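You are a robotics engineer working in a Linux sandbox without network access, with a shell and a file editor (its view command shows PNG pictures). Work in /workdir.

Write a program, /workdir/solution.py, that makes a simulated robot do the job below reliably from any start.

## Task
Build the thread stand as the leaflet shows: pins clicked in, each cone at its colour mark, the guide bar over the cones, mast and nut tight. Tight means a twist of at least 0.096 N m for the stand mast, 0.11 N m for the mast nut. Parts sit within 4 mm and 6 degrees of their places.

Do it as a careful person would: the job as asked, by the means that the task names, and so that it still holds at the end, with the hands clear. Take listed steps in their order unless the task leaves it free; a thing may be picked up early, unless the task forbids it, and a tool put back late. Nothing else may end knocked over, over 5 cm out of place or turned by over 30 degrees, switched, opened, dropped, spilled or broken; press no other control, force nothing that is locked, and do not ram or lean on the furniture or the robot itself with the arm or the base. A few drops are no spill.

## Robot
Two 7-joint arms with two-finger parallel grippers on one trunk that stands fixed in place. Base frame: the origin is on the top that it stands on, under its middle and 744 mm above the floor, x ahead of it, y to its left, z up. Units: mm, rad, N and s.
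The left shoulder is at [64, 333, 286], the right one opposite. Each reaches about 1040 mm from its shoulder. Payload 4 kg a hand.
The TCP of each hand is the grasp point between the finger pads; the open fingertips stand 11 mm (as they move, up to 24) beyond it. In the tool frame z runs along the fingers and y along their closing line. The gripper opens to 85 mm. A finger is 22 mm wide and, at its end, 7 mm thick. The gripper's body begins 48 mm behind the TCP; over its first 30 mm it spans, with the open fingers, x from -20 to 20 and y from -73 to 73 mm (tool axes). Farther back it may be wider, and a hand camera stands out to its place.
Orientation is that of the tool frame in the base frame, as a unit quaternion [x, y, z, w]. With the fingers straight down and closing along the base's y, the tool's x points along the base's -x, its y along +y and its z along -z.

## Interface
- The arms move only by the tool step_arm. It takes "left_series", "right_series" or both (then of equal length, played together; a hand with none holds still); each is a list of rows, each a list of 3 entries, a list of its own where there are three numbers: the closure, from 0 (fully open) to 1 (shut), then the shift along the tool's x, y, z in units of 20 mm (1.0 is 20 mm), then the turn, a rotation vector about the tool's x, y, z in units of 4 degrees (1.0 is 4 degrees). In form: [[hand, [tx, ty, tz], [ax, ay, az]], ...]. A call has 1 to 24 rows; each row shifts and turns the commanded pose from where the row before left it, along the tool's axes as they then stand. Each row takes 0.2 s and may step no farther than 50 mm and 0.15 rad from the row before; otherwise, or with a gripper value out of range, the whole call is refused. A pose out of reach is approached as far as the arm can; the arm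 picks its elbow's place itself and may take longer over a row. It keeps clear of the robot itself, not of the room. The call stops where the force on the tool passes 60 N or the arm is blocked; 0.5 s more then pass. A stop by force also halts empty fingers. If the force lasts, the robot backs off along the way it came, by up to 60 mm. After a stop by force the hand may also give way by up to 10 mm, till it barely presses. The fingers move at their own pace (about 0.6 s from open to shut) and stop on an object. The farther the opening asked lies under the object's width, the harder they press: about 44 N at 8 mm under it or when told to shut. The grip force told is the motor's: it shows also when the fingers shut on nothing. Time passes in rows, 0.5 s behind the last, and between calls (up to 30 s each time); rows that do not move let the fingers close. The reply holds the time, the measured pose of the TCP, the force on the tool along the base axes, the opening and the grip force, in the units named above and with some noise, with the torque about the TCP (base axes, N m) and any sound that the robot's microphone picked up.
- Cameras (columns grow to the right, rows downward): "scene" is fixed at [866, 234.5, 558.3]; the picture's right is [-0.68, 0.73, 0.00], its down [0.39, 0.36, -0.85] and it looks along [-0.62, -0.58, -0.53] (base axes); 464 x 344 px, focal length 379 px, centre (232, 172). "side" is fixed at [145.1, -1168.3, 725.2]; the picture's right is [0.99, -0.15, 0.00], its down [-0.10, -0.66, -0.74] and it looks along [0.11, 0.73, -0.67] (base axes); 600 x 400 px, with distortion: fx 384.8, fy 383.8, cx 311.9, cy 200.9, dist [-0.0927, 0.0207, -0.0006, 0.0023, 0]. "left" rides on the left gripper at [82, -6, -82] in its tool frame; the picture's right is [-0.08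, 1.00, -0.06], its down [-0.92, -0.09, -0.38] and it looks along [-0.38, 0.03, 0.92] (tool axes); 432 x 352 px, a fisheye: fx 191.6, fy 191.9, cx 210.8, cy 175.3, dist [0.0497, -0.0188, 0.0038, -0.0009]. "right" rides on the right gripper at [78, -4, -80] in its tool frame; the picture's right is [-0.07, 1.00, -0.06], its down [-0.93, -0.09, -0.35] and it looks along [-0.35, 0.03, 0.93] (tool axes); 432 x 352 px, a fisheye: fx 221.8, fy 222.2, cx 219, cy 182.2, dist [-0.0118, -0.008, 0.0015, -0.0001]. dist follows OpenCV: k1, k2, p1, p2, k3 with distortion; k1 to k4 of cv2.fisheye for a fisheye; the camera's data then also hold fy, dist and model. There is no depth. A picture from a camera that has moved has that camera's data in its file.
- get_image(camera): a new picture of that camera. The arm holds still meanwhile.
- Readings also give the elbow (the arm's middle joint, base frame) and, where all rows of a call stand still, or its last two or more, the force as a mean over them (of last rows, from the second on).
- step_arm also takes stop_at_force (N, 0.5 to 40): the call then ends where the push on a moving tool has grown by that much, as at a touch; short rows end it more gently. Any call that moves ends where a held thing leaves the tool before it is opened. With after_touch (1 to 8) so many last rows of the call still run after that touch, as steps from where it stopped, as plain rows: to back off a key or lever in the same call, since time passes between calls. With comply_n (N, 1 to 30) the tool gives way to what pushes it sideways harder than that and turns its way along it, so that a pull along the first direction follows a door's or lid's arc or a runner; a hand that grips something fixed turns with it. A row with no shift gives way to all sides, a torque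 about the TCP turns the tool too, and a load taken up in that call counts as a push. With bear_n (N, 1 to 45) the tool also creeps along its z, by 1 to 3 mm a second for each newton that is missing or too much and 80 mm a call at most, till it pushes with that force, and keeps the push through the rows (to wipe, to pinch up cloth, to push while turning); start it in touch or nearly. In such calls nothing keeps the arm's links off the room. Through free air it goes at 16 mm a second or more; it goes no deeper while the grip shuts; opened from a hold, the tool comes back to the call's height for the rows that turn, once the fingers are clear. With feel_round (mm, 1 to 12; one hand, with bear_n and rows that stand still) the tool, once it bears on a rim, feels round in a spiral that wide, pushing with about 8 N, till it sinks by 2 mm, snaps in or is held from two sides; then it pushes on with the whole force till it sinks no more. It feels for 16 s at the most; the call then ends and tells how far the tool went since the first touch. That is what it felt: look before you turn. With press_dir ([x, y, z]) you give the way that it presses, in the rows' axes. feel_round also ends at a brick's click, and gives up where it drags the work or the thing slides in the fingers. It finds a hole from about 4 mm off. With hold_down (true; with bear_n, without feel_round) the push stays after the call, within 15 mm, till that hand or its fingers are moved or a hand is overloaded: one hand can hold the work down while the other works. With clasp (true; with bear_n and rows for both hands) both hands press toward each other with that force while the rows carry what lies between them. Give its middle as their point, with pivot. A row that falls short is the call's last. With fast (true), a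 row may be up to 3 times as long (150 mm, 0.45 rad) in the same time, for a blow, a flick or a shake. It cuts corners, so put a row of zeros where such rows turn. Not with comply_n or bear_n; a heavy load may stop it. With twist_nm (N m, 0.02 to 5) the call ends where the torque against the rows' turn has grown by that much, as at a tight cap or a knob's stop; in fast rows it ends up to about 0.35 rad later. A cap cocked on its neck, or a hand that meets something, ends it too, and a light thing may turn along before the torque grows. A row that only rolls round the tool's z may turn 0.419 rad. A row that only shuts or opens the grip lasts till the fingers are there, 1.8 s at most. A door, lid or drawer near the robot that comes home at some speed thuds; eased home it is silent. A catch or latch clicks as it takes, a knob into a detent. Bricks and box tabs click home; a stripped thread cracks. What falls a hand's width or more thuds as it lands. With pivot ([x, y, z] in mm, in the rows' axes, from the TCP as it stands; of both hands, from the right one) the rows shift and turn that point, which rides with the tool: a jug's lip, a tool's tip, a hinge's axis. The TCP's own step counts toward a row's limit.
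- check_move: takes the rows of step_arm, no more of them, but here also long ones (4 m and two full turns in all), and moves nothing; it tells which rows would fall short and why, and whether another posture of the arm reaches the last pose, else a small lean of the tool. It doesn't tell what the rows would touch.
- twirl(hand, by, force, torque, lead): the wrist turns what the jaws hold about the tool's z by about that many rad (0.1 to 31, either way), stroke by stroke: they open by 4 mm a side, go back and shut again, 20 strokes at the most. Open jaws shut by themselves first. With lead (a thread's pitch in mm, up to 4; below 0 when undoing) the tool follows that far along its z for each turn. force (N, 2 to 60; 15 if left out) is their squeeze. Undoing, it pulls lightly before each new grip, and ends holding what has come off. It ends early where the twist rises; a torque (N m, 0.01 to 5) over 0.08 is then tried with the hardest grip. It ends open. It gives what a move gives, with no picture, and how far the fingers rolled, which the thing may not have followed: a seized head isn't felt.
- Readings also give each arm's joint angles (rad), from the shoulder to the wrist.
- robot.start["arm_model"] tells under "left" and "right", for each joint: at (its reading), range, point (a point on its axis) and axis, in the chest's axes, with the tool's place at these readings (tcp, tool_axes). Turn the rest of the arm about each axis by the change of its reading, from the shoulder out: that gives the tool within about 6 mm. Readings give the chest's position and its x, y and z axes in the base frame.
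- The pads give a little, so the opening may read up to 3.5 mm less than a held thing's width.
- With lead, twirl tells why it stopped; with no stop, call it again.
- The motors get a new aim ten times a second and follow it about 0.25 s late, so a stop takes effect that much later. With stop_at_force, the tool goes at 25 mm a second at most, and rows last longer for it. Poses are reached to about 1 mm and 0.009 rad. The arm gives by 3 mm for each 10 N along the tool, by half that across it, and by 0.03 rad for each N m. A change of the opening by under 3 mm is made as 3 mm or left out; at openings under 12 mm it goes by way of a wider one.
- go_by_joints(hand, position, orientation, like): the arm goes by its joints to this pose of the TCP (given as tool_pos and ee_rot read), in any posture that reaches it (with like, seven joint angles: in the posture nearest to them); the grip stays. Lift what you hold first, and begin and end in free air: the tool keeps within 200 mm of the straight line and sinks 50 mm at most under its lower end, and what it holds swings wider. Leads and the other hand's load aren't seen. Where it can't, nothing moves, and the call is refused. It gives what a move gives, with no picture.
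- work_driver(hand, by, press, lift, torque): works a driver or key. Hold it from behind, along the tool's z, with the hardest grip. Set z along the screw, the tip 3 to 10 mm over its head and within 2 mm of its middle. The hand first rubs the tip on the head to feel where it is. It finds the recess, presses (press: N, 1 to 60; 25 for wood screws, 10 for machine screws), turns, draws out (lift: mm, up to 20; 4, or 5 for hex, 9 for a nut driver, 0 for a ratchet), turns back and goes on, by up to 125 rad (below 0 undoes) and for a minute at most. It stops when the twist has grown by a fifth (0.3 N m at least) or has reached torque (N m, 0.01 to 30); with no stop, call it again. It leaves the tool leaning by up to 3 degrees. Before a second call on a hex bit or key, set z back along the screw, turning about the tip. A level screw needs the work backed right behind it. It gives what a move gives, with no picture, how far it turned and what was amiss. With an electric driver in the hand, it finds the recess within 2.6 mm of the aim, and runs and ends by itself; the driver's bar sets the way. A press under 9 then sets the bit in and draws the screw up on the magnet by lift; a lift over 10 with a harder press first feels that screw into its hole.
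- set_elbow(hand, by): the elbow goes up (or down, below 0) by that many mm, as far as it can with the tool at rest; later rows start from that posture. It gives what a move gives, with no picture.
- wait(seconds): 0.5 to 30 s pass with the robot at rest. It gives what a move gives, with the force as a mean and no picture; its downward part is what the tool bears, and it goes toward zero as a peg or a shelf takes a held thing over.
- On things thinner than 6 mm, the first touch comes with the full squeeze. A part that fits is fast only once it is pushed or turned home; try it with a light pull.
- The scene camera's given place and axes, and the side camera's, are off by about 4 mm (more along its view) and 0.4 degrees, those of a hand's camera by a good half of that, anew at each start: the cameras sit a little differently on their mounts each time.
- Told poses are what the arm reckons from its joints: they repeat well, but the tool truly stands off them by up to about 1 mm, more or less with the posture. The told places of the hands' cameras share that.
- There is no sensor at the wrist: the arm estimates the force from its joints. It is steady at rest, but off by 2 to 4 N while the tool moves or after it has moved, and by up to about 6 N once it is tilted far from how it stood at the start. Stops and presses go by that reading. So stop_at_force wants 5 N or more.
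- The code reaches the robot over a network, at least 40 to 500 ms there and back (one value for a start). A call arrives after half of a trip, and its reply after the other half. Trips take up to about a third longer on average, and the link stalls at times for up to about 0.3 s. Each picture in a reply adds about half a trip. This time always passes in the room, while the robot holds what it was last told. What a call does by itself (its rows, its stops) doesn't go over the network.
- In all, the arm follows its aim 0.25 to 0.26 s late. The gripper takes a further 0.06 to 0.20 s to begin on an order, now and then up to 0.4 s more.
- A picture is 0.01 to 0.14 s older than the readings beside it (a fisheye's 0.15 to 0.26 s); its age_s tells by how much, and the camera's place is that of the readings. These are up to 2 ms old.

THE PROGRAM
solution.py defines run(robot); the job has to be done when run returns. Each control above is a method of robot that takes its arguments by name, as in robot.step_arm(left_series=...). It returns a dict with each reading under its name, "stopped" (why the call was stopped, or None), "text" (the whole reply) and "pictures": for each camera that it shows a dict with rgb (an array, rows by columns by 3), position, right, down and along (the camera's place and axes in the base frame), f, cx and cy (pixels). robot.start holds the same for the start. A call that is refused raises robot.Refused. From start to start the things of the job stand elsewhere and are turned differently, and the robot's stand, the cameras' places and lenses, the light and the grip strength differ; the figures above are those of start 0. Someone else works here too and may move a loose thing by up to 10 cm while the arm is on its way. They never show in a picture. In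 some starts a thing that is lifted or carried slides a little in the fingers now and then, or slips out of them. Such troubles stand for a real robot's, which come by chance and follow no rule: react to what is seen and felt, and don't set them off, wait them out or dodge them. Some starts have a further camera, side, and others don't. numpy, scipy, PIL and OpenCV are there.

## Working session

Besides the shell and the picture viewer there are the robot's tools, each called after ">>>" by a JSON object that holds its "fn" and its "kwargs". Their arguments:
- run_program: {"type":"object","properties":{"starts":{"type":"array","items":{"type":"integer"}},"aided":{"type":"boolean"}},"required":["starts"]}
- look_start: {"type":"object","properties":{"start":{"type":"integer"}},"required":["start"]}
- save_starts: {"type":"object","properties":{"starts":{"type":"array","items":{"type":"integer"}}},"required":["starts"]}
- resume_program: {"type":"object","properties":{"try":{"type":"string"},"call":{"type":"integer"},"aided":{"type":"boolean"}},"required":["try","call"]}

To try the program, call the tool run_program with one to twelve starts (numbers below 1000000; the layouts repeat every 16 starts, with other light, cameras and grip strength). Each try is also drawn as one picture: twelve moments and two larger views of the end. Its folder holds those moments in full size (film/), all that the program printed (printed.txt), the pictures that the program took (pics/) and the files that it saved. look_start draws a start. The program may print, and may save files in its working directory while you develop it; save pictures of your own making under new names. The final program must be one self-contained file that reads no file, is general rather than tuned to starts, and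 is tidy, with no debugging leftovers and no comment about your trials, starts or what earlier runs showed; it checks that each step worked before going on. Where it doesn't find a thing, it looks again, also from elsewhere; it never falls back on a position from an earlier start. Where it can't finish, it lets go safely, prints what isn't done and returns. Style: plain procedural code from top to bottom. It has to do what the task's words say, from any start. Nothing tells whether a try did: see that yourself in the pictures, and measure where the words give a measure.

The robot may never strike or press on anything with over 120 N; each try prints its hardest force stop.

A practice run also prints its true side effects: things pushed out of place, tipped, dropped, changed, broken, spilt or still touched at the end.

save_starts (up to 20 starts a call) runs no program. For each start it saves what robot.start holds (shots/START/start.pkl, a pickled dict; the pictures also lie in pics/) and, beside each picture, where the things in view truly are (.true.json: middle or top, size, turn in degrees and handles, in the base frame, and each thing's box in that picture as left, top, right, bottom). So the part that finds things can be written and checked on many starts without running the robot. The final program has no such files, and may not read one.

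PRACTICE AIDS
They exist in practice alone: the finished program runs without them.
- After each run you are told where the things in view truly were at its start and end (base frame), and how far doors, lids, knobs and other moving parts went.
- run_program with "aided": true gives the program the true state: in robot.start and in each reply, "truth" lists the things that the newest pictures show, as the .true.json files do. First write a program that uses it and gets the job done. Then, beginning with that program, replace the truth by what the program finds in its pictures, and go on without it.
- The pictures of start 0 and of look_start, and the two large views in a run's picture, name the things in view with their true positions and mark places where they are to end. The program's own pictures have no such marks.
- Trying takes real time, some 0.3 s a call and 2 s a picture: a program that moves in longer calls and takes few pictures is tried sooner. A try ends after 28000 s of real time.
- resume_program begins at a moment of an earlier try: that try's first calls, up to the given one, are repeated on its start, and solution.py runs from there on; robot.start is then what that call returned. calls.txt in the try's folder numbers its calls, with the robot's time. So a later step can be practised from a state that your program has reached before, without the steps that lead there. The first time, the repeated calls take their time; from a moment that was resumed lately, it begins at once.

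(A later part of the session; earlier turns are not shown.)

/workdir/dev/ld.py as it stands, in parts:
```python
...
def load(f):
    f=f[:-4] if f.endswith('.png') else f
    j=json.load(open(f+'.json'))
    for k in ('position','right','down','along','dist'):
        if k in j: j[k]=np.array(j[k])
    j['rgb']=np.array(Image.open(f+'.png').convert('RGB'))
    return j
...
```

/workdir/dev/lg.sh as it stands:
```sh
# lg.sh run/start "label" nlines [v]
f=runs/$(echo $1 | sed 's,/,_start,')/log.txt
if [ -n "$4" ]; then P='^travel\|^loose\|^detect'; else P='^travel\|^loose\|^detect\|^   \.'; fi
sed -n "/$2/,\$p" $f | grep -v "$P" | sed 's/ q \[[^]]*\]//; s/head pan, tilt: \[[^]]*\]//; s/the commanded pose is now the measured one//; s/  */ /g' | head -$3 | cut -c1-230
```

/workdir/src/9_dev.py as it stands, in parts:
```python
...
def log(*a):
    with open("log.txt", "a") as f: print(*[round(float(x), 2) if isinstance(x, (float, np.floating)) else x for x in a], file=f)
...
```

```bash
cd /workdir && for f in runs/009_*/log.txt runs/012_*/log.txt runs/013_*/log.txt; do python - "$f" <<'E'
import sys,re
L=open(sys.argv[1]).read().split('\n');head=''
for i,l in enumerate(L):
    if l.startswith('====='): head=l
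    if 'left the tool' in l:
        prev=[x for x in L[:i] if x.startswith('   .')][-1]
        c=lambda s:re.sub(r' +',' ',re.sub(r' F \[[^]]*\]| q \[.*','',s))
        print(sys.argv[1][5:-8],head[6:],'|',c(prev),'->',c(l),'thud' if 'thud' in l else '', 'row' if 'in row' in l else 'swing')
E
done; cat runs/013_start2/printed.txt | head; ls runs/013_start2; cat shots/0/pics/000_side.true.json | python -c "
import json,sys
for t in json.load(sys.stdin)['things']: print(t['name'],t.get('centre'),t.get('size'),t.get('turn'))"
```

```text
009_start1 pad 52.0 0 |  . 534.0 r [271.8, -670.8, 32.3] g 49.0 19.4 ->  . 534.9 r [272.0, -670.7, 54.9] g 42.6 0.1  row
009_start1 pad 52.0 1 |  . 601.1 r [275.4, -675.9, 57.9] g 40.7 0.0 ->  . 602.3 r [275.6, -675.7, 118.4] g 44.1 0.1  row
009_start4 pad -52.0 0 |  . 486.9 l [355.0, 41.5, 30.8] g 41.2 0.3 ->  . 488.1 l [354.6, 41.8, 60.6] g 40.8 0.3  row
013_start0 cone -128.0 0 |  . 964.7 r [390.2, -154.9, 145.5] g 40.8 37.4 ->  . 967.4 r [353.7, -383.7, 186.0] g 31.2 0.1 thud swing
013_start10 pad 52.0 0 |  . 584.0 r [242.5, -817.5, 256.5] g 49.9 21.2 ->  . 585.9 r [306.6, -680.0, 277.3] g 44.0 0.0  swing
013_start10 cone -128.0 0 |  . 870.6 r [290.6, -91.3, 143.5] g 39.6 32.2 ->  . 872.5 r [350.9, -178.1, 154.0] g 29.9 0.0  swing
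013_start11 pad 128.0 0 |  . 701.7 r [230.0, -268.6, 120.8] g 50.8 20.8 ->  . 703.9 r [230.7, -269.8, 89.2] g 48.7 34.4  row
013_start12 nut 0.0 0 |  . 1092.5 l [106.9, 659.6, 27.5] g 26.4 32.7 ->  . 1093.8 l [106.8, 659.0, 56.9] g 17.2 0.0  row
013_start12 nut 0.0 2 |  . 1572.8 l [197.1, 324.3, 226.7] g 27.3 18.9 ->  . 1573.8 l [197.1, 323.9, 285.6] g 20.5 0.1  row
013_start13 pad -52.0 0 |  . 558.7 r [301.5, -664.9, 23.2] g 54.0 0.0 ->  . 560.5 r [301.3, -665.4, 24.8] g 44.8 0.1  row
013_start13 pad -52.0 1 |  . 618.1 r [289.8, -666.0, 25.0] g 50.0 23.0 ->  . 619.4 r [288.8, -665.9, 52.4] g 44.8 0.1  row
013_start14 pad -52.0 0 |  . 807.1 r [199.4, -465.3, 120.6] g 53.9 21.6 ->  . 809.3 r [199.2, -465.1, 89.6] g 47.9 0.0  row
013_start14 cone -52.0 0 |  . 1151.2 r [278.2, -60.9, 118.5] g 42.7 36.2 ->  . 1154.0 r [277.9, -61.3, 285.5] g 33.2 0.0 thud row
013_start14 nut 0.0 0 |  . 1419.0 r [170.6, -27.8, 26.2] g 28.0 34.9 ->  . 1420.7 r [170.6, -27.4, 56.7] g 18.5 0.1  row
013_start14 nut 0.0 1 |  . 1844.0 r [208.8, -412.7, 233.0] g 27.3 17.7 ->  . 1845.2 r [208.3, -412.5, 291.2] g 22.4 0.0  row
013_start2 pin 128.0 0 |  . 661.3 r [315.6, -461.6, 143.4] g 11.7 41.3 ->  . 662.9 r [316.2, -435.1, 142.9] g 0.0 33.9  swing
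013_start4 pad -52.0 0 |  . 676.4 l [275.4, 30.1, 28.5] g 48.4 13.3 ->  . 677.0 l [275.4, 30.2, 31.3] g 43.2 0.2  row
013_start4 pad -52.0 1 |  . 735.4 l [290.0, -52.4, 28.5] g 50.4 20.6 ->  . 736.1 l [290.0, -52.8, 34.2] g 44.0 0.1  row
013_start4 pad 52.0 0 |  . 822.6 l [289.4, -48.5, 28.2] g 50.4 20.6 ->  . 823.6 l [289.5, -48.4, 57.1] g 44.0 0.4  row
013_start4 pad 52.0 1 |  . 881.4 l [287.8, -30.5, 28.8] g 48.8 17.2 ->  . 882.3 l [288.0, -31.0, 51.4] g 43.2 0.2  row
013_start4 nut 0.0 0 |  . 1709.5 l [197.6, 307.8, 223.4] g 25.6 20.4 ->  . 1710.4 l [197.8, 308.0, 281.7] g 18.8 0.1  row
013_start6 pad -52.0 0 |  . 519.5 l [312.5, -3.3, 22.3] g 49.7 24.4 ->  . 520.6 l [311.3, -3.0, 49.7] g 43.2 0.0  row
013_start6 pad 128.0 0 |  . 680.7 l [202.0, 460.6, 113.7] g 49.2 24.4 ->  . 682.6 l [201.3, 459.4, 80.0] g 43.2 0.1  row
013_start8 pad -128.0 0 |  . 583.7 l [405.3, 75.6, 57.3] g 52.8 23.8 ->  . 585.3 l [405.3, 75.8, 82.3] g 47.6 0.2  row
pin 128.0 the pin slipped from the fingers
pin 128.0 no pin is in sight
pin 128.0 no pin is in sight
Not done: pin 128.0
calls.txt
dev.pkl
film
film.png
log.txt
pics
printed.txt
solution.py
thread stand base [198.0, -378.0, 15.0] [327.0, 106.0, 37.0] None
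felt pad [210.0, -756.0, 9.0] [52.0, 52.0, 9.0] None
cone holder [113.0, -791.0, 25.0] [32.0, 32.0, 40.0] None
blue thread cone [389.0, -156.0, 53.0] [52.0, 49.0, 96.0] None
felt pad [221.0, -670.0, 9.0] [52.0, 52.0, 9.0] None
cone holder [123.0, -735.0, 25.0] [32.0, 32.0, 40.0] None
white thread cone [397.0, -74.0, 53.0] [52.0, 49.0, 96.0] None
felt pad [292.0, -767.0, 9.0] [52.0, 52.0, 9.0] None
cone holder [148.0, -660.0, 25.0] [32.0, 32.0, 40.0] None
red thread cone [323.0, -15.0, 53.0] [52.0, 49.0, 96.0] None
felt pad [303.0, -681.0, 9.0] [52.0, 52.0, 9.0] None
cone holder [132.0, -599.0, 25.0] [32.0, 32.0, 40.0] None
yellow thread cone [305.0, -147.0, 53.0] [52.0, 49.0, 96.0] None
thread guide bar [333.0, 40.0, 16.0] [275.0, 19.0, 8.0] None
spool pin [68.0, -787.0, 51.0] [12.0, 12.0, 91.0] None
spool pin [76.0, -726.0, 51.0] [12.0, 12.0, 91.0] None
```

```bash
cd /workdir/dev && python R.py 3 1.2 013/2:3,5,9,12,31,33:raw
```

```text
(no output)
```

View /workdir/dev/a.png

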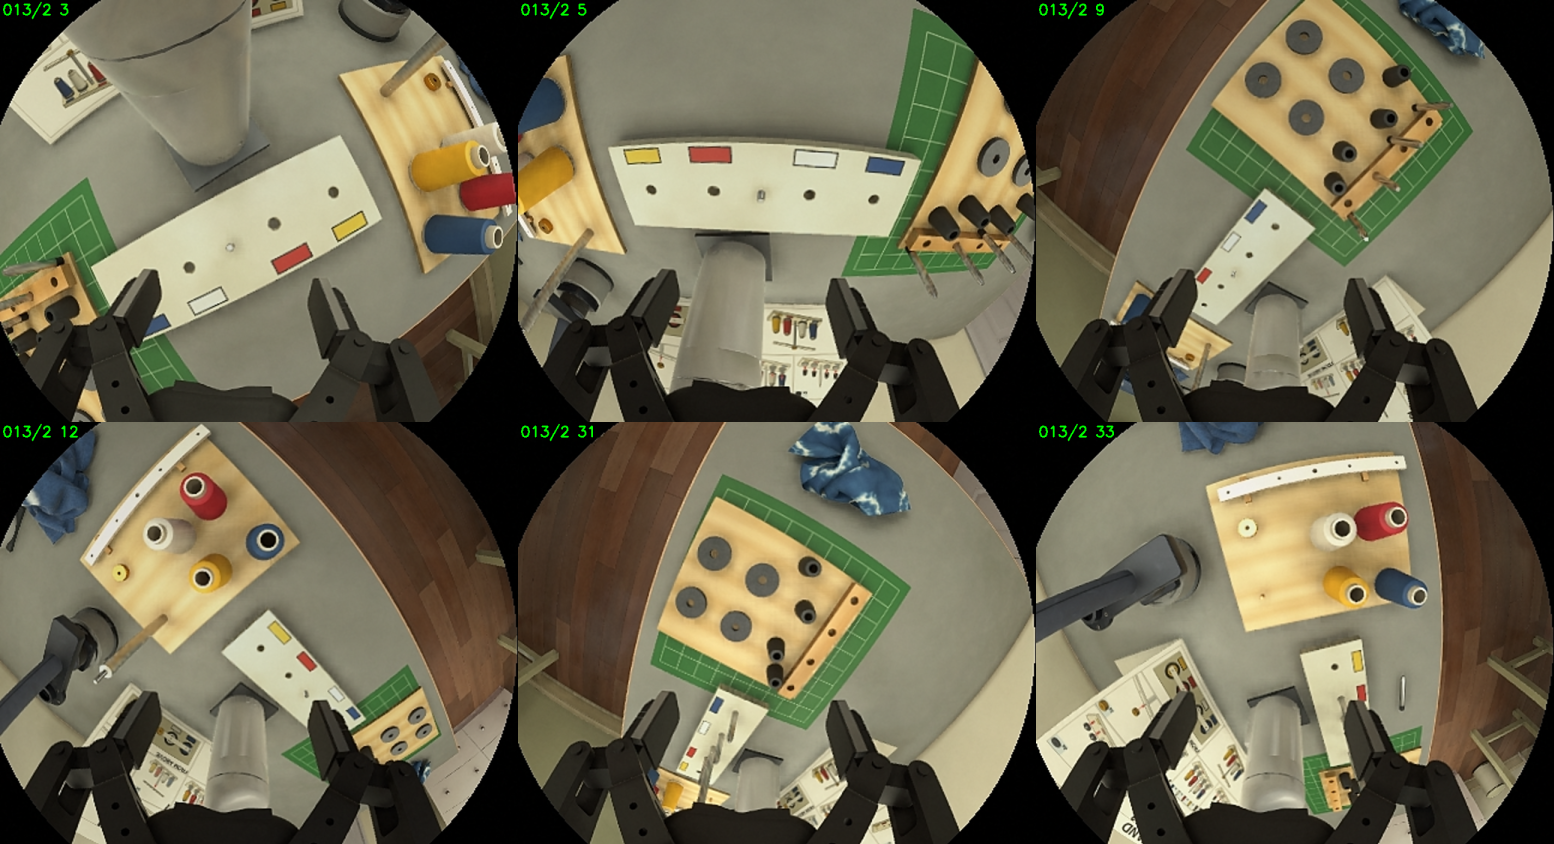

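```bash
cd /workdir/dev && for s in 0 10 14; do grep -n "view\|SETBACK" ../runs/013_start$s/log.txt | grep -A1 -B1 SETBACK | tr '\n' ' ' | cut -c1-700; echo; done
```

```text
827:  view 61 829:SETBACK the cone slipped from the fingers 837:  view 62 -- 876:  view 67 887:SETBACK no cone is in sight 896:  view 68 -- 935:  view 73 946:SETBACK no cone is in sight 955:  view 74 

802:  view 61 804:SETBACK the cone slipped from the fingers 812:  view 62 -- 971:  view 76 977:SETBACK no grip suits the nut 985:  view 77 -- 1024:  view 82 1036:SETBACK no grip suits the nut 1045:  view 83 -- 1084:  view 88 1096:SETBACK no grip suits the nut 1105:  view 89 

660:  view 45 662:SETBACK the holder is not where it was 670:  view 46 -- 856:  view 62 858:SETBACK the cone slipped from the fingers 866:  view 63 -- 1114:  view 84 1121:SETBACK the nut is not in the fingers 1130:  view 85 -- 1201:  view 92 1330:SETBACK the nut does not get tight 1340:  view 93 1349:SETBACK the nut did not go on 
```

```bash
cd /workdir/dev && python R.py 3 1.2 013/0:61,65,66:raw 013/14:66,67,68:raw
```

```text
(no output)
```

View /workdir/dev/a.png

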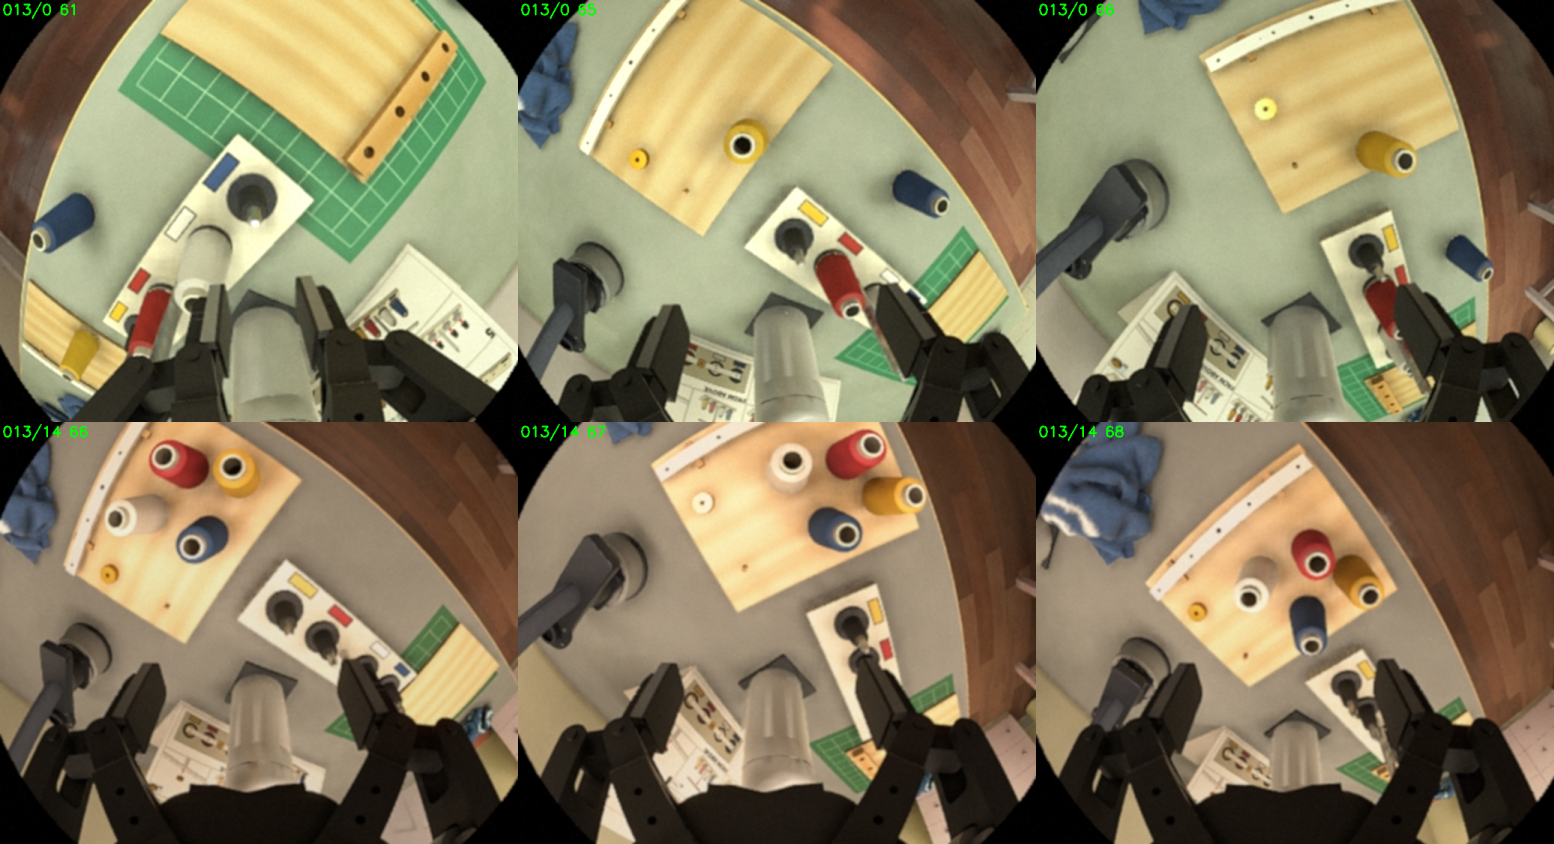

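```bash
cd /workdir && sh dev/lg.sh 013/4 "===== nut" 75 v | tail -50 | cut -c1-150 | sed 's/stopped in row/ST/; s/(left hand): the//'; echo; sh dev/lg.sh 009/9 "===== nut" 60 v | tail -16 | cut -c1-200;  sh dev/lg.sh 013/5 "===== pin" 44 v | tail -12 | cut -c1-150
```

```text
 . 1320.5 l [196.5, 307.4, 242.7] F [-1.1, -0.7, -0.6] g 25.2 29.0
 . 1321.3 l [197.9, 307.4, 238.9] F [-1.8, -0.6, -0.3] g 25.2 29.3
 . 1322.1 l [196.4, 308.4, 233.7] F [-1.9, -0.5, 0.0] g 25.2 29.8
off [-0.63 0.58 2.13]
 . 1323.4 l [197.5, 307.7, 225.7] F [-1.2, 0.1, 0.2] g 25.2 28.9 ST 1  force on the tool changed by as much as was asked; 
depth 5.87 over home [ 0.47 -0.12 5.39]
 . 1330.0 l [197.6, 308.6, 225.3] F [-0.9, 0.2, 1.9] g 25.2 29.3
 . 1331.0 l [197.4, 307.6, 224.0] F [-2.0, -1.3, -0.8] g 35.6 0.1
 . 1334.0 l [196.9, 308.0, 223.9] F [-1.6, -0.3, -0.3] g 35.6 0.1
 . 1339.6 l [197.4, 307.9, 225.8] F [-2.6, -1.1, -0.2] g 35.6 0.0
 . 1340.8 l [197.4, 307.9, 225.8] F [-2.8, -1.0, 0.4] g 26.0 20.2
 . 1344.4 l [197.1, 307.9, 225.9] F [-1.4, -1.5, -0.5] g 26.0 20.6 ST 1  torque grew by the amount asked; 
 . 1345.4 l [197.0, 307.9, 225.8] F [-1.5, -1.5, -0.9] g 35.2 0.1
 . 1347.3 l [197.1, 308.0, 226.2] F [-1.7, -0.1, -0.9] g 35.2 0.0
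 . 1353.4 l [197.2, 308.3, 226.1] F [-1.9, -0.6, -1.2] g 38.8 0.0 fingers rolled: 0.698 strokes: 1
 . 1359.2 l [197.2, 308.3, 226.1] F [-1.7, -0.6, -1.8] g 38.8 0.1 fingers rolled: 0.698 strokes: 1
 . 1360.5 l [197.2, 308.3, 226.1] F [-2.0, -0.7, -1.9] g 34.8 0.1
 . 1363.5 l [197.0, 307.8, 225.5] F [-1.1, -0.8, -2.1] g 34.8 0.1
 . 1367.8 l [196.9, 307.8, 225.0] F [-1.6, -1.0, 0.0] g 34.8 0.1
 . 1369.0 l [197.4, 307.9, 225.1] F [-2.3, -0.9, 0.1] g 26.0 20.1
 . 1372.8 l [197.7, 308.3, 224.5] F [-0.7, 1.8, -0.4] g 26.0 21.0
 . 1374.0 l [197.6, 307.3, 224.6] F [-1.4, -0.9, -0.8] g 35.2 0.1
 . 1377.3 l [197.2, 307.5, 223.9] F [-1.3, -1.1, -2.5] g 35.2 0.0
 . 1380.7 l [197.3, 307.5, 225.2] F [-2.4, 0.6, -0.8] g 35.2 0.0
 . 1381.9 l [197.4, 307.4, 225.3] F [-2.4, 0.7, -0.6] g 25.2 20.4
 . 1385.9 l [197.8, 308.8, 224.8] F [-3.3, 1.4, 2.4] g 25.2 20.6
 . 1387.3 l [197.7, 308.9, 224.8] F [-2.6, -1.5, -1.0] g 35.6 0.1
 . 1390.9 l [197.2, 307.0, 223.9] F [-1.2, 1.1, -0.4] g 35.6 0.1
 . 1393.8 l [197.7, 308.1, 225.1] F [-1.6, -0.5, 0.2] g 35.6 0.1
 . 1394.8 l [197.5, 307.8, 223.9] F [-1.9, 2.6, 0.0] g 26.0 20.6
 . 1395.6 l [197.5, 307.9, 223.9] F [-3.4, 0.3, -1.6] g 26.0 20.2 ST 1  torque grew by the amount asked; 
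 . 1396.6 l [197.5, 307.9, 223.9] F [-3.5, -0.3, -1.6] g 35.2 0.2
 . 1398.6 l [197.2, 308.0, 223.7] F [-0.4, -0.5, -1.1] g 35.2 0.0
 . 1403.8 l [197.5, 308.2, 223.8] F [-2.0, -0.1, -2.0] g 39.2 0.1 fingers rolled: 0.698 strokes: 1
 . 1417.0 l [197.4, 308.3, 224.3] F [-1.7, -0.2, -1.6] g 38.8 0.1 fingers rolled: 0.698 strokes: 1
 . 1418.3 l [197.4, 308.3, 224.3] F [-1.7, -0.2, -1.9] g 36.0 0.0
 . 1420.7 l [197.6, 308.8, 224.5] F [-2.3, -0.5, -2.1] g 36.0 0.2
 . 1423.0 l [197.2, 308.0, 223.9] F [-2.0, -0.4, -1.2] g 35.6 0.2
 . 1424.7 l [197.2, 308.0, 224.0] F [-2.1, -0.7, -1.1] g 26.0 20.6
 . 1426.3 l [197.0, 307.9, 223.8] F [-1.8, -0.4, 0.4] g 26.0 21.0 ST 4  torque grew by the amount asked; 
 . 1427.5 l [197.0, 308.0, 223.8] F [-1.8, -0.8, 0.4] g 35.2 0.1
 . 1428.9 l [197.0, 308.1, 223.7] F [-1.5, -0.8, -0.6] g 35.2 0.0
 . 1435.0 l [197.1, 308.4, 223.6] F [-2.1, -1.0, -1.4] g 38.8 0.1 fingers rolled: 0.698 strokes: 1
 . 1440.8 l [197.2, 307.9, 223.6] F [-1.1, 0.1, -0.8] g 38.8 0.2 fingers rolled: 0.698 strokes: 1
 . 1442.2 l [197.2, 307.9, 223.6] F [-1.2, -0.1, -1.0] g 34.8 0.1
 . 1445.1 l [197.3, 308.0, 224.2] F [-2.7, -0.6, -1.6] g 34.8 0.0
 . 1449.1 l [197.2, 307.7, 223.7] F [-2.3, -0.7, 0.7] g 34.8 0.1
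 . 1450.8 l [197.2, 307.7, 223.7] F [-2.2, -0.6, 0.7] g 26.0 20.4
 . 1454.5 l [197.0, 307.8, 223.8] F [-2.9, -0.8, -1.3] g 26.0 20.9 ST 1  torque grew by the amount asked; 
 . 1455.5 l [196.9, 307.9, 223.7] F [-2.9, -0.6, -1.7] g 35.2 0.0

 . 451.3 r [193.1, -430.3, 137.8] F [-0.1, 1.1, -0.4] g 0.0 28.5
 . 452.4 r [193.1, -430.3, 137.8] F [-0.3, 1.0, -0.4] g 0.0 28.8
 . 453.6 r [194.5, -430.6, 136.2] F [-0.1, 0.6, -0.1] g 0.0 27.7
 . 454.7 r [194.4, -430.6, 136.1] F [-0.4, 0.6, -0.1] g 0.0 27.8
 . 459.3 r [195.7, -431.7, 115.2] F [-0.3, 1.0, 3.0] g 0.0 28.2 heard: snap stopped in row 18 (right hand): the force on the tool changed by as much a
pressed [ 0.79 -1.05 -1.35] ['snap']
 . 460.6 r [193.3, -429.6, 151.1] F [0.3, -1.2, -1.4] g 0.0 28.3
 . 462.1 r [193.5, -429.6, 151.0] F [0.4, -1.0, -1.5] g 40.1 0.1
 . 463.2 r [193.5, -429.6, 151.0] F [0.4, -1.1, -1.5] g 40.1 0.0
 view 20
stand 0.82 [-0.01 0.1 0. ] 0.01
placed 0.48 [ 0.41 0.04 -1.84]
```

```bash
cd /workdir && for r in 010_start4 011_start4 012_start3 012_start1 012_start7 012_start9; do echo $r; grep -h "=====  *\(mast\|nut\)\|rolled" runs/$r/log.txt | sed 's/head pan, tilt: \[[^]]*\]//; s/  */ /g; s/F \[[^]]*\]//' | cut -c1-200 | head -24; done; grep -h twirl runs/012_start3/calls.txt runs/011_start4/calls.txt runs/009_start4/calls.txt | sed 's/^ *[0-9]* *[0-9.]*//' | cut -c1-150 | sort | uniq -c | sort -rn | head -8
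```

```text
010_start4
011_start4
012_start3
===== mast 0.0 0
 . 256.6 r [211.6, -369.6, 188.7]  g 24.1 0.1 q [-0.7 -0.2 -0.4 2.5 -0.1 0.9 -2.4] fingers rolled: 15.184 strokes: 6
 . 319.0 r [212.7, -369.5, 187.1]  g 24.1 0.1 q [-0.2 -0.2 0.1 2.5 0. 0.9 -0. ] fingers rolled: 9.652 strokes: 6 stopped: the twist at the wrist rose to the torque asked for
===== nut 0.0 0
 . 1260.0 r [212.6, -369.3, 222.0]  g 38.9 0.1 q [-2.3 -1. -0.7 2.4 -0.6 1.6 -3.1] fingers rolled: 15.708 strokes: 6
 . 1321.5 r [212.2, -369.5, 220.8]  g 38.9 0.0 q [-2.3 -1. -0.7 2.4 -0.6 1.6 -3.1] fingers rolled: 5.76 strokes: 7
 . 1384.9 r [212.2, -368.8, 220.2]  g 38.9 0.0 q [-2.4 -1. -0.7 2.4 -0.6 1.7 -3. ] fingers rolled: 5.76 strokes: 7
 . 1454.2 r [212.5, -369.8, 219.2]  g 38.9 0.0 q [-2.2 -0.9 -0.7 2.4 -0.6 1.5 -2.5] fingers rolled: 4.887 strokes: 8 stopped: the twist at the wrist rose to the torque asked for
012_start1
===== mast 0.0 0
 . 229.1 r [223.2, -400.3, 195.6]  g 24.7 0.2 q [-0.7 -0.2 -0.2 2.4 -0.1 0.9 -2.8] fingers rolled: 15.533 strokes: 6
 . 292.7 r [221.6, -399.8, 192.9]  g 24.7 0.1 q [-0.2 -0.2 0.2 2.4 0. 0.9 0.3] fingers rolled: 10.105 strokes: 6 stopped: the twist at the wrist rose to the torque asked for
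===== nut 0.0 0
===== nut 0.0 1
012_start7
===== mast 0.0 0
 . 233.7 l [248.5, 299.2, 188.4]  g 24.0 0.0 q [ 0.4 -0.1 0.2 2.4 0. 0.9 2.8] fingers rolled: 15.359 strokes: 6
 . 295.5 l [249.0, 299.3, 186.2]  g 24.0 0.1 q [ 0.1 -0.1 -0.1 2.4 -0. 0.8 0.1] fingers rolled: 9.652 strokes: 6 stopped: the twist at the wrist rose to the torque asked for
===== nut 0.0 0
===== nut 0.0 1
012_start9
===== mast 0.0 0
 . 232.3 r [303.0, -621.0, 182.4]  g 23.6 0.0 q [ 0.1 0.8 1.6 2. -0.9 1.4 -3.1] fingers rolled: 16.581 strokes: 6
 . 308.9 r [303.1, -620.6, 179.2]  g 22.9 0.0 q [-0.3 0.4 0.8 1.9 -0.3 1. -0.7] fingers rolled: 13.701 strokes: 7 stopped: the twist at the wrist rose to the torque asked for
===== nut 0.0 0
===== nut 0.0 1
     10  s twirl
```

```bash
cd /workdir && python - <<'E'
import glob,re,numpy as np
rows=[]
for f in sorted(glob.glob('runs/01[23]_*/log.txt')):
    for b in open(f).read().split('===== ')[1:]:
        L=b.split('\n');g=lambda k:next((l[len(k):] for l in L if l.startswith(k)),'')
        h=[float(x) for x in re.findall(r'-?\d+\.?\d*',g('held'))]
        if len(h)<11: continue
        d=[float(x) for x in re.findall(r'-?\d+\.?\d*',g('depth'))]
        rows.append((L[0].split()[0],h))
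        if abs(h[1])>1.3 or abs(h[2])>1.3 or h[0]<0.3 or h[4]-h[0]>.1: print(f[5:-8],L[0],h,d)
for k in 'mast pin pad holder cone bar nut'.split():
    a=np.array([h for kk,h in rows if kk==k]);print(k,len(a),np.median(a,0).round(2),(1.48*np.median(abs(a-np.median(a,0)),0)).round(2))
E
```

```text
012_start1 pad 52.0 0 [0.33, 0.56, -0.08, 0.0, 0.53, -0.15, 0.24, 0.15, -0.33, -3.51, -0.0] [17.58, -0.59, -0.28, 60.64]
012_start1 pad 128.0 0 [0.45, 0.13, 0.41, 0.0, 0.56, -0.24, 0.67, 0.26, -0.46, -1.84, -0.0] [30.22, -0.5, -0.35, 48.0]
012_start1 cone -128.0 0 [0.39, 0.02, -0.15, -0.0, 0.52, 0.19, -0.09, -2.82, -0.03, -0.96, -0.0] [69.12, -0.34, 0.01, 0.3]
012_start3 mast 0.0 0 [0.41, 0.36, 0.07, -0.0, 0.52, -0.84, 0.74, 0.94, -0.34, -0.12, -0.0] [11.02, 0.86, -0.49, 5.16]
012_start3 pin -52.0 0 [0.4, 1.54, 0.04, 0.0, 0.4, 1.27, 0.02, 1.61, 0.23, 0.93, -0.0] [7.34, -0.52, 0.79, 6.93]
012_start3 pad 52.0 0 [0.35, 0.06, 0.07, -0.0, 0.48, -0.02, 0.42, -0.79, -0.56, -1.91, 0.0] [16.84, -0.54, 0.41, 59.29]
012_start3 cone -52.0 0 [0.35, 0.11, -0.06, 0.0, 0.45, 1.49, -0.04, -2.21, -0.06, -0.52, -0.0] [67.27, 0.06, -0.02, 0.3]
012_start3 cone -128.0 0 [0.5, 0.42, 0.12, -0.0, 0.61, 0.38, 0.07, -2.02, 0.17, -1.38, -0.0] [67.24, -0.52, -0.19, 0.33]
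012_start7 pad 52.0 0 [0.41, 0.26, -0.03, -0.0, 0.57, 0.46, -0.14, 0.39, 0.33, 2.41, 0.0] [28.61, 0.13, 0.5, 48.1]
012_start7 pad 128.0 0 [0.42, -0.98, 0.18, -0.0, 0.57, -0.83, 0.15, 0.09, 0.56, 2.73, 0.0] [52.3, 0.06, -0.17, 24.41]
012_start7 cone -52.0 0 [0.41, 0.41, -0.19, 0.0, 0.51, 1.03, -0.17, -2.48, 0.21, -1.24, -0.0] [67.84, -0.18, 0.23, 0.24]
012_start7 bar 0.0 0 [0.58, -0.04, -0.19, -0.0, 0.68, 0.19, -0.16, -0.75, -0.03, -0.1, 0.0] [18.76, -0.93, -0.04, 0.42]
012_start9 pin -52.0 0 [0.21, -0.11, -0.11, -0.0, 0.17, -0.21, -0.07, -0.98, -0.09, 2.36, 0.0] [6.84, -0.25, 0.1, 7.13]
012_start9 pin 52.0 0 [0.23, -0.16, 0.19, -0.0, 0.19, -0.16, 0.17, -0.22, 0.06, 0.15, -0.0] [5.01, 0.86, -0.35, 8.97]
012_start9 pin 128.0 0 [0.14, -0.25, 0.01, -0.0, 0.07, -0.67, -0.02, -0.41, -0.09, -0.28, -0.0] [6.41, 0.25, -0.49, 7.57]
012_start9 pad -52.0 0 [0.15, 0.06, -0.19, 0.0, 0.66, -1.01, 0.3, 0.3, 0.11, 5.37, 0.0] [58.82, -0.0, 0.58, 15.71]
012_start9 cone -52.0 0 [0.41, 0.26, 0.37, -0.0, 0.52, 2.04, 0.41, -2.22, 0.04, -0.46, -0.0] [65.54, -0.56, -0.22, 0.6]
013_start0 pin 52.0 0 [0.12, 1.18, -0.13, -0.0, 0.3, -2.01, -0.17, 2.32, -0.09, 0.81, 0.0] [7.24, 0.8, 0.11, 7.19]
013_start0 pin -128.0 0 [0.29, -0.49, -0.02, 0.0, 0.28, -1.75, -0.09, 1.48, 0.25, 0.21, -0.0] [6.9, -0.27, 0.08, 7.53]
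013_start0 pad 128.0 0 [0.44, -0.42, 0.01, -0.0, 0.6, 0.08, -0.18, -0.37, 0.75, 2.55, -0.0] [28.71, -0.16, 0.19, 48.27]
013_start0 holder -52.0 0 [0.54, 1.76, 0.22, 0.0, 0.63, 0.66, 0.38, 1.43, -0.26, -0.25, -0.0] [66.36, 0.06, -0.36, 1.96]
013_start10 pin -52.0 0 [0.23, 0.12, 0.07, 0.0, 0.24, 0.57, 0.16, 0.11, -0.09, 0.44, -0.0] [7.03, -0.44, -0.14, 6.84]
013_start10 pad 52.0 0 [0.01, -0.13, -0.01, -0.0, 0.01, -0.47, -0.09, -0.97, 0.02, -0.64, -0.0] [16.76, 0.13, -0.31, 57.23]
013_start10 pad 128.0 0 [0.45, 0.62, -0.08, -0.0, 0.55, 1.21, -0.17, -0.52, 0.19, 2.0, -0.0] [16.04, -0.63, 0.46, 57.94]
013_start10 holder 128.0 0 [0.29, 0.6, -0.27, -0.0, 0.35, 1.74, -0.32, -0.12, 0.13, 2.12, -0.0] [61.66, 0.3, -0.28, 4.0]
013_start10 cone -52.0 0 [0.34, -0.54, 0.05, -0.0, 0.49, 2.05, -0.45, -2.76, -0.06, -0.61, 0.0] [65.48, -0.1, 0.0, 0.18]
013_start11 cone -52.0 0 [0.38, 0.2, 0.06, -0.0, 0.54, 1.52, -0.09, -2.72, -0.08, -0.79, 0.0] [68.5, -0.1, -0.05, 0.31]
013_start11 cone -128.0 0 [0.43, -0.11, -0.22, 0.0, 0.53, -0.03, -0.15, -2.56, -0.33, -1.11, 0.0] [68.49, 0.38, -0.49, 0.32]
013_start12 mast 0.0 0 [0.3, -0.4, 0.02, 0.0, 0.51, -3.86, 0.04, 3.05, 0.12, -0.39, 0.0] [10.91, 0.38, -0.93, 5.67]
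013_start14 nut 0.0 2 [-0.08, -0.05, -0.05, -0.0, -0.09, 0.07, -0.27, -0.31, -0.08, -0.28, -0.0] [0.36, 0.6, 0.51, 11.67]
013_start15 pin -128.0 0 [0.41, -0.09, 0.24, 0.0, 0.51, -1.07, 0.2, 1.56, 0.43, 0.42, 0.0] [6.12, 0.18, -0.16, 8.13]
013_start15 pad -52.0 0 [0.44, -1.29, 0.17, -0.0, 0.56, -0.88, 0.32, -1.11, -0.33, -0.82, -0.0] [16.85, -0.22, 0.61, 59.17]
013_start4 pin -52.0 0 [0.35, 0.55, 0.06, 0.0, 0.45, -1.77, -0.03, 1.83, -0.26, -0.21, -0.0] [6.18, 0.46, -0.77, 7.89]
013_start4 holder 128.0 0 [0.23, 1.62, -0.1, -0.0, 0.3, 2.36, -0.04, 0.33, 0.1, 2.65, -0.0] [62.28, 0.63, 0.55, 4.34]
013_start5 pad -52.0 0 [0.3, 0.0, 0.13, -0.0, 0.45, 0.53, 0.41, -1.12, -0.51, -1.23, -0.0] [17.65, -0.39, -0.55, 60.97]
013_start5 pad 128.0 0 [0.38, 0.29, -0.24, 0.0, 0.57, 0.13, -0.08, -0.21, -0.64, -2.38, 0.0] [17.45, 0.38, 0.4, 61.17]
013_start5 cone -52.0 0 [0.36, 0.18, 0.09, 0.0, 0.47, 1.04, 0.19, -2.45, -0.38, -0.83, -0.0] [68.95, -0.74, 0.51, 0.82]
013_start6 cone -52.0 0 [0.37, 0.28, 0.1, -0.0, 0.49, 1.1, 0.15, -2.3, 0.05, -1.34, -0.0] [66.66, -0.16, 0.61, 0.03]
013_start6 cone 128.0 0 [0.35, 0.04, 0.0, 0.0, 0.46, 0.87, 0.38, -3.01, -0.06, -1.3, -0.0] [66.43, -0.61, -0.47, 0.26]
013_start8 pad 52.0 0 [0.5, -0.67, 0.14, -0.0, 0.62, -0.12, -0.01, 0.1, 0.45, 2.1, 0.0] [16.33, -0.65, -0.44, 62.26]
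013_start8 pad -128.0 0 [-0.04, -0.55, -0.04, 0.0, -0.05, -0.68, 0.08, -1.33, -0.01, -1.37, 0.0] [54.48, 0.24, -0.28, 24.12]
013_start8 cone -52.0 0 [0.36, -0.21, 0.21, 0.0, 0.49, 1.47, 0.27, -3.34, 0.38, -0.92, 0.0] [69.52, -0.53, 0.17, 0.23]
mast 17 [ 0.56 -0.26 -0.08  0.    0.61 -1.45 -0.06  1.37 -0.02 -0.05  0.  ] [0.04 0.22 0.4  0.   0.07 0.43 0.59 1.14 0.16 0.18 0.  ]
pin 67 [ 0.45  0.01 -0.04  0.    0.47 -1.   -0.09  0.94  0.01 -0.19  0.  ] [0.1  0.33 0.21 0.   0.13 0.61 0.25 0.62 0.18 0.36 0.  ]
pad 53 [ 0.47 -0.1   0.05  0.    0.53 -0.02  0.09 -0.21 -0.09 -0.28  0.  ] [0.09 0.4  0.18 0.   0.07 0.41 0.25 0.61 0.36 1.02 0.  ]
holder 52 [ 0.64  0.05 -0.02  0.    0.66 -0.02  0.01  0.46  0.03  0.64  0.  ] [0.1  0.33 0.21 0.   0.1  0.34 0.2  0.38 0.22 0.38 0.  ]
cone 50 [ 0.46  0.06 -0.01  0.    0.53  0.4   0.01 -2.16  0.04 -0.9   0.  ] [0.07 0.33 0.18 0.   0.05 0.83 0.24 0.81 0.19 0.47 0.  ]
bar 12 [ 0.58  0.    0.06  0.    0.64  0.02  0.02 -0.4   0.02 -0.16  0.  ] [0.04 0.23 0.13 0.   0.07 0.52 0.26 0.46 0.03 0.45 0.  ]
nut 9 [ 0.52 -0.05 -0.03  0.    0.52  0.2  -0.04 -0.31  0.14 -0.15  0.  ] [0.1  0.09 0.15 0.   0.04 0.18 0.34 0.28 0.16 0.59 0.  ]
```

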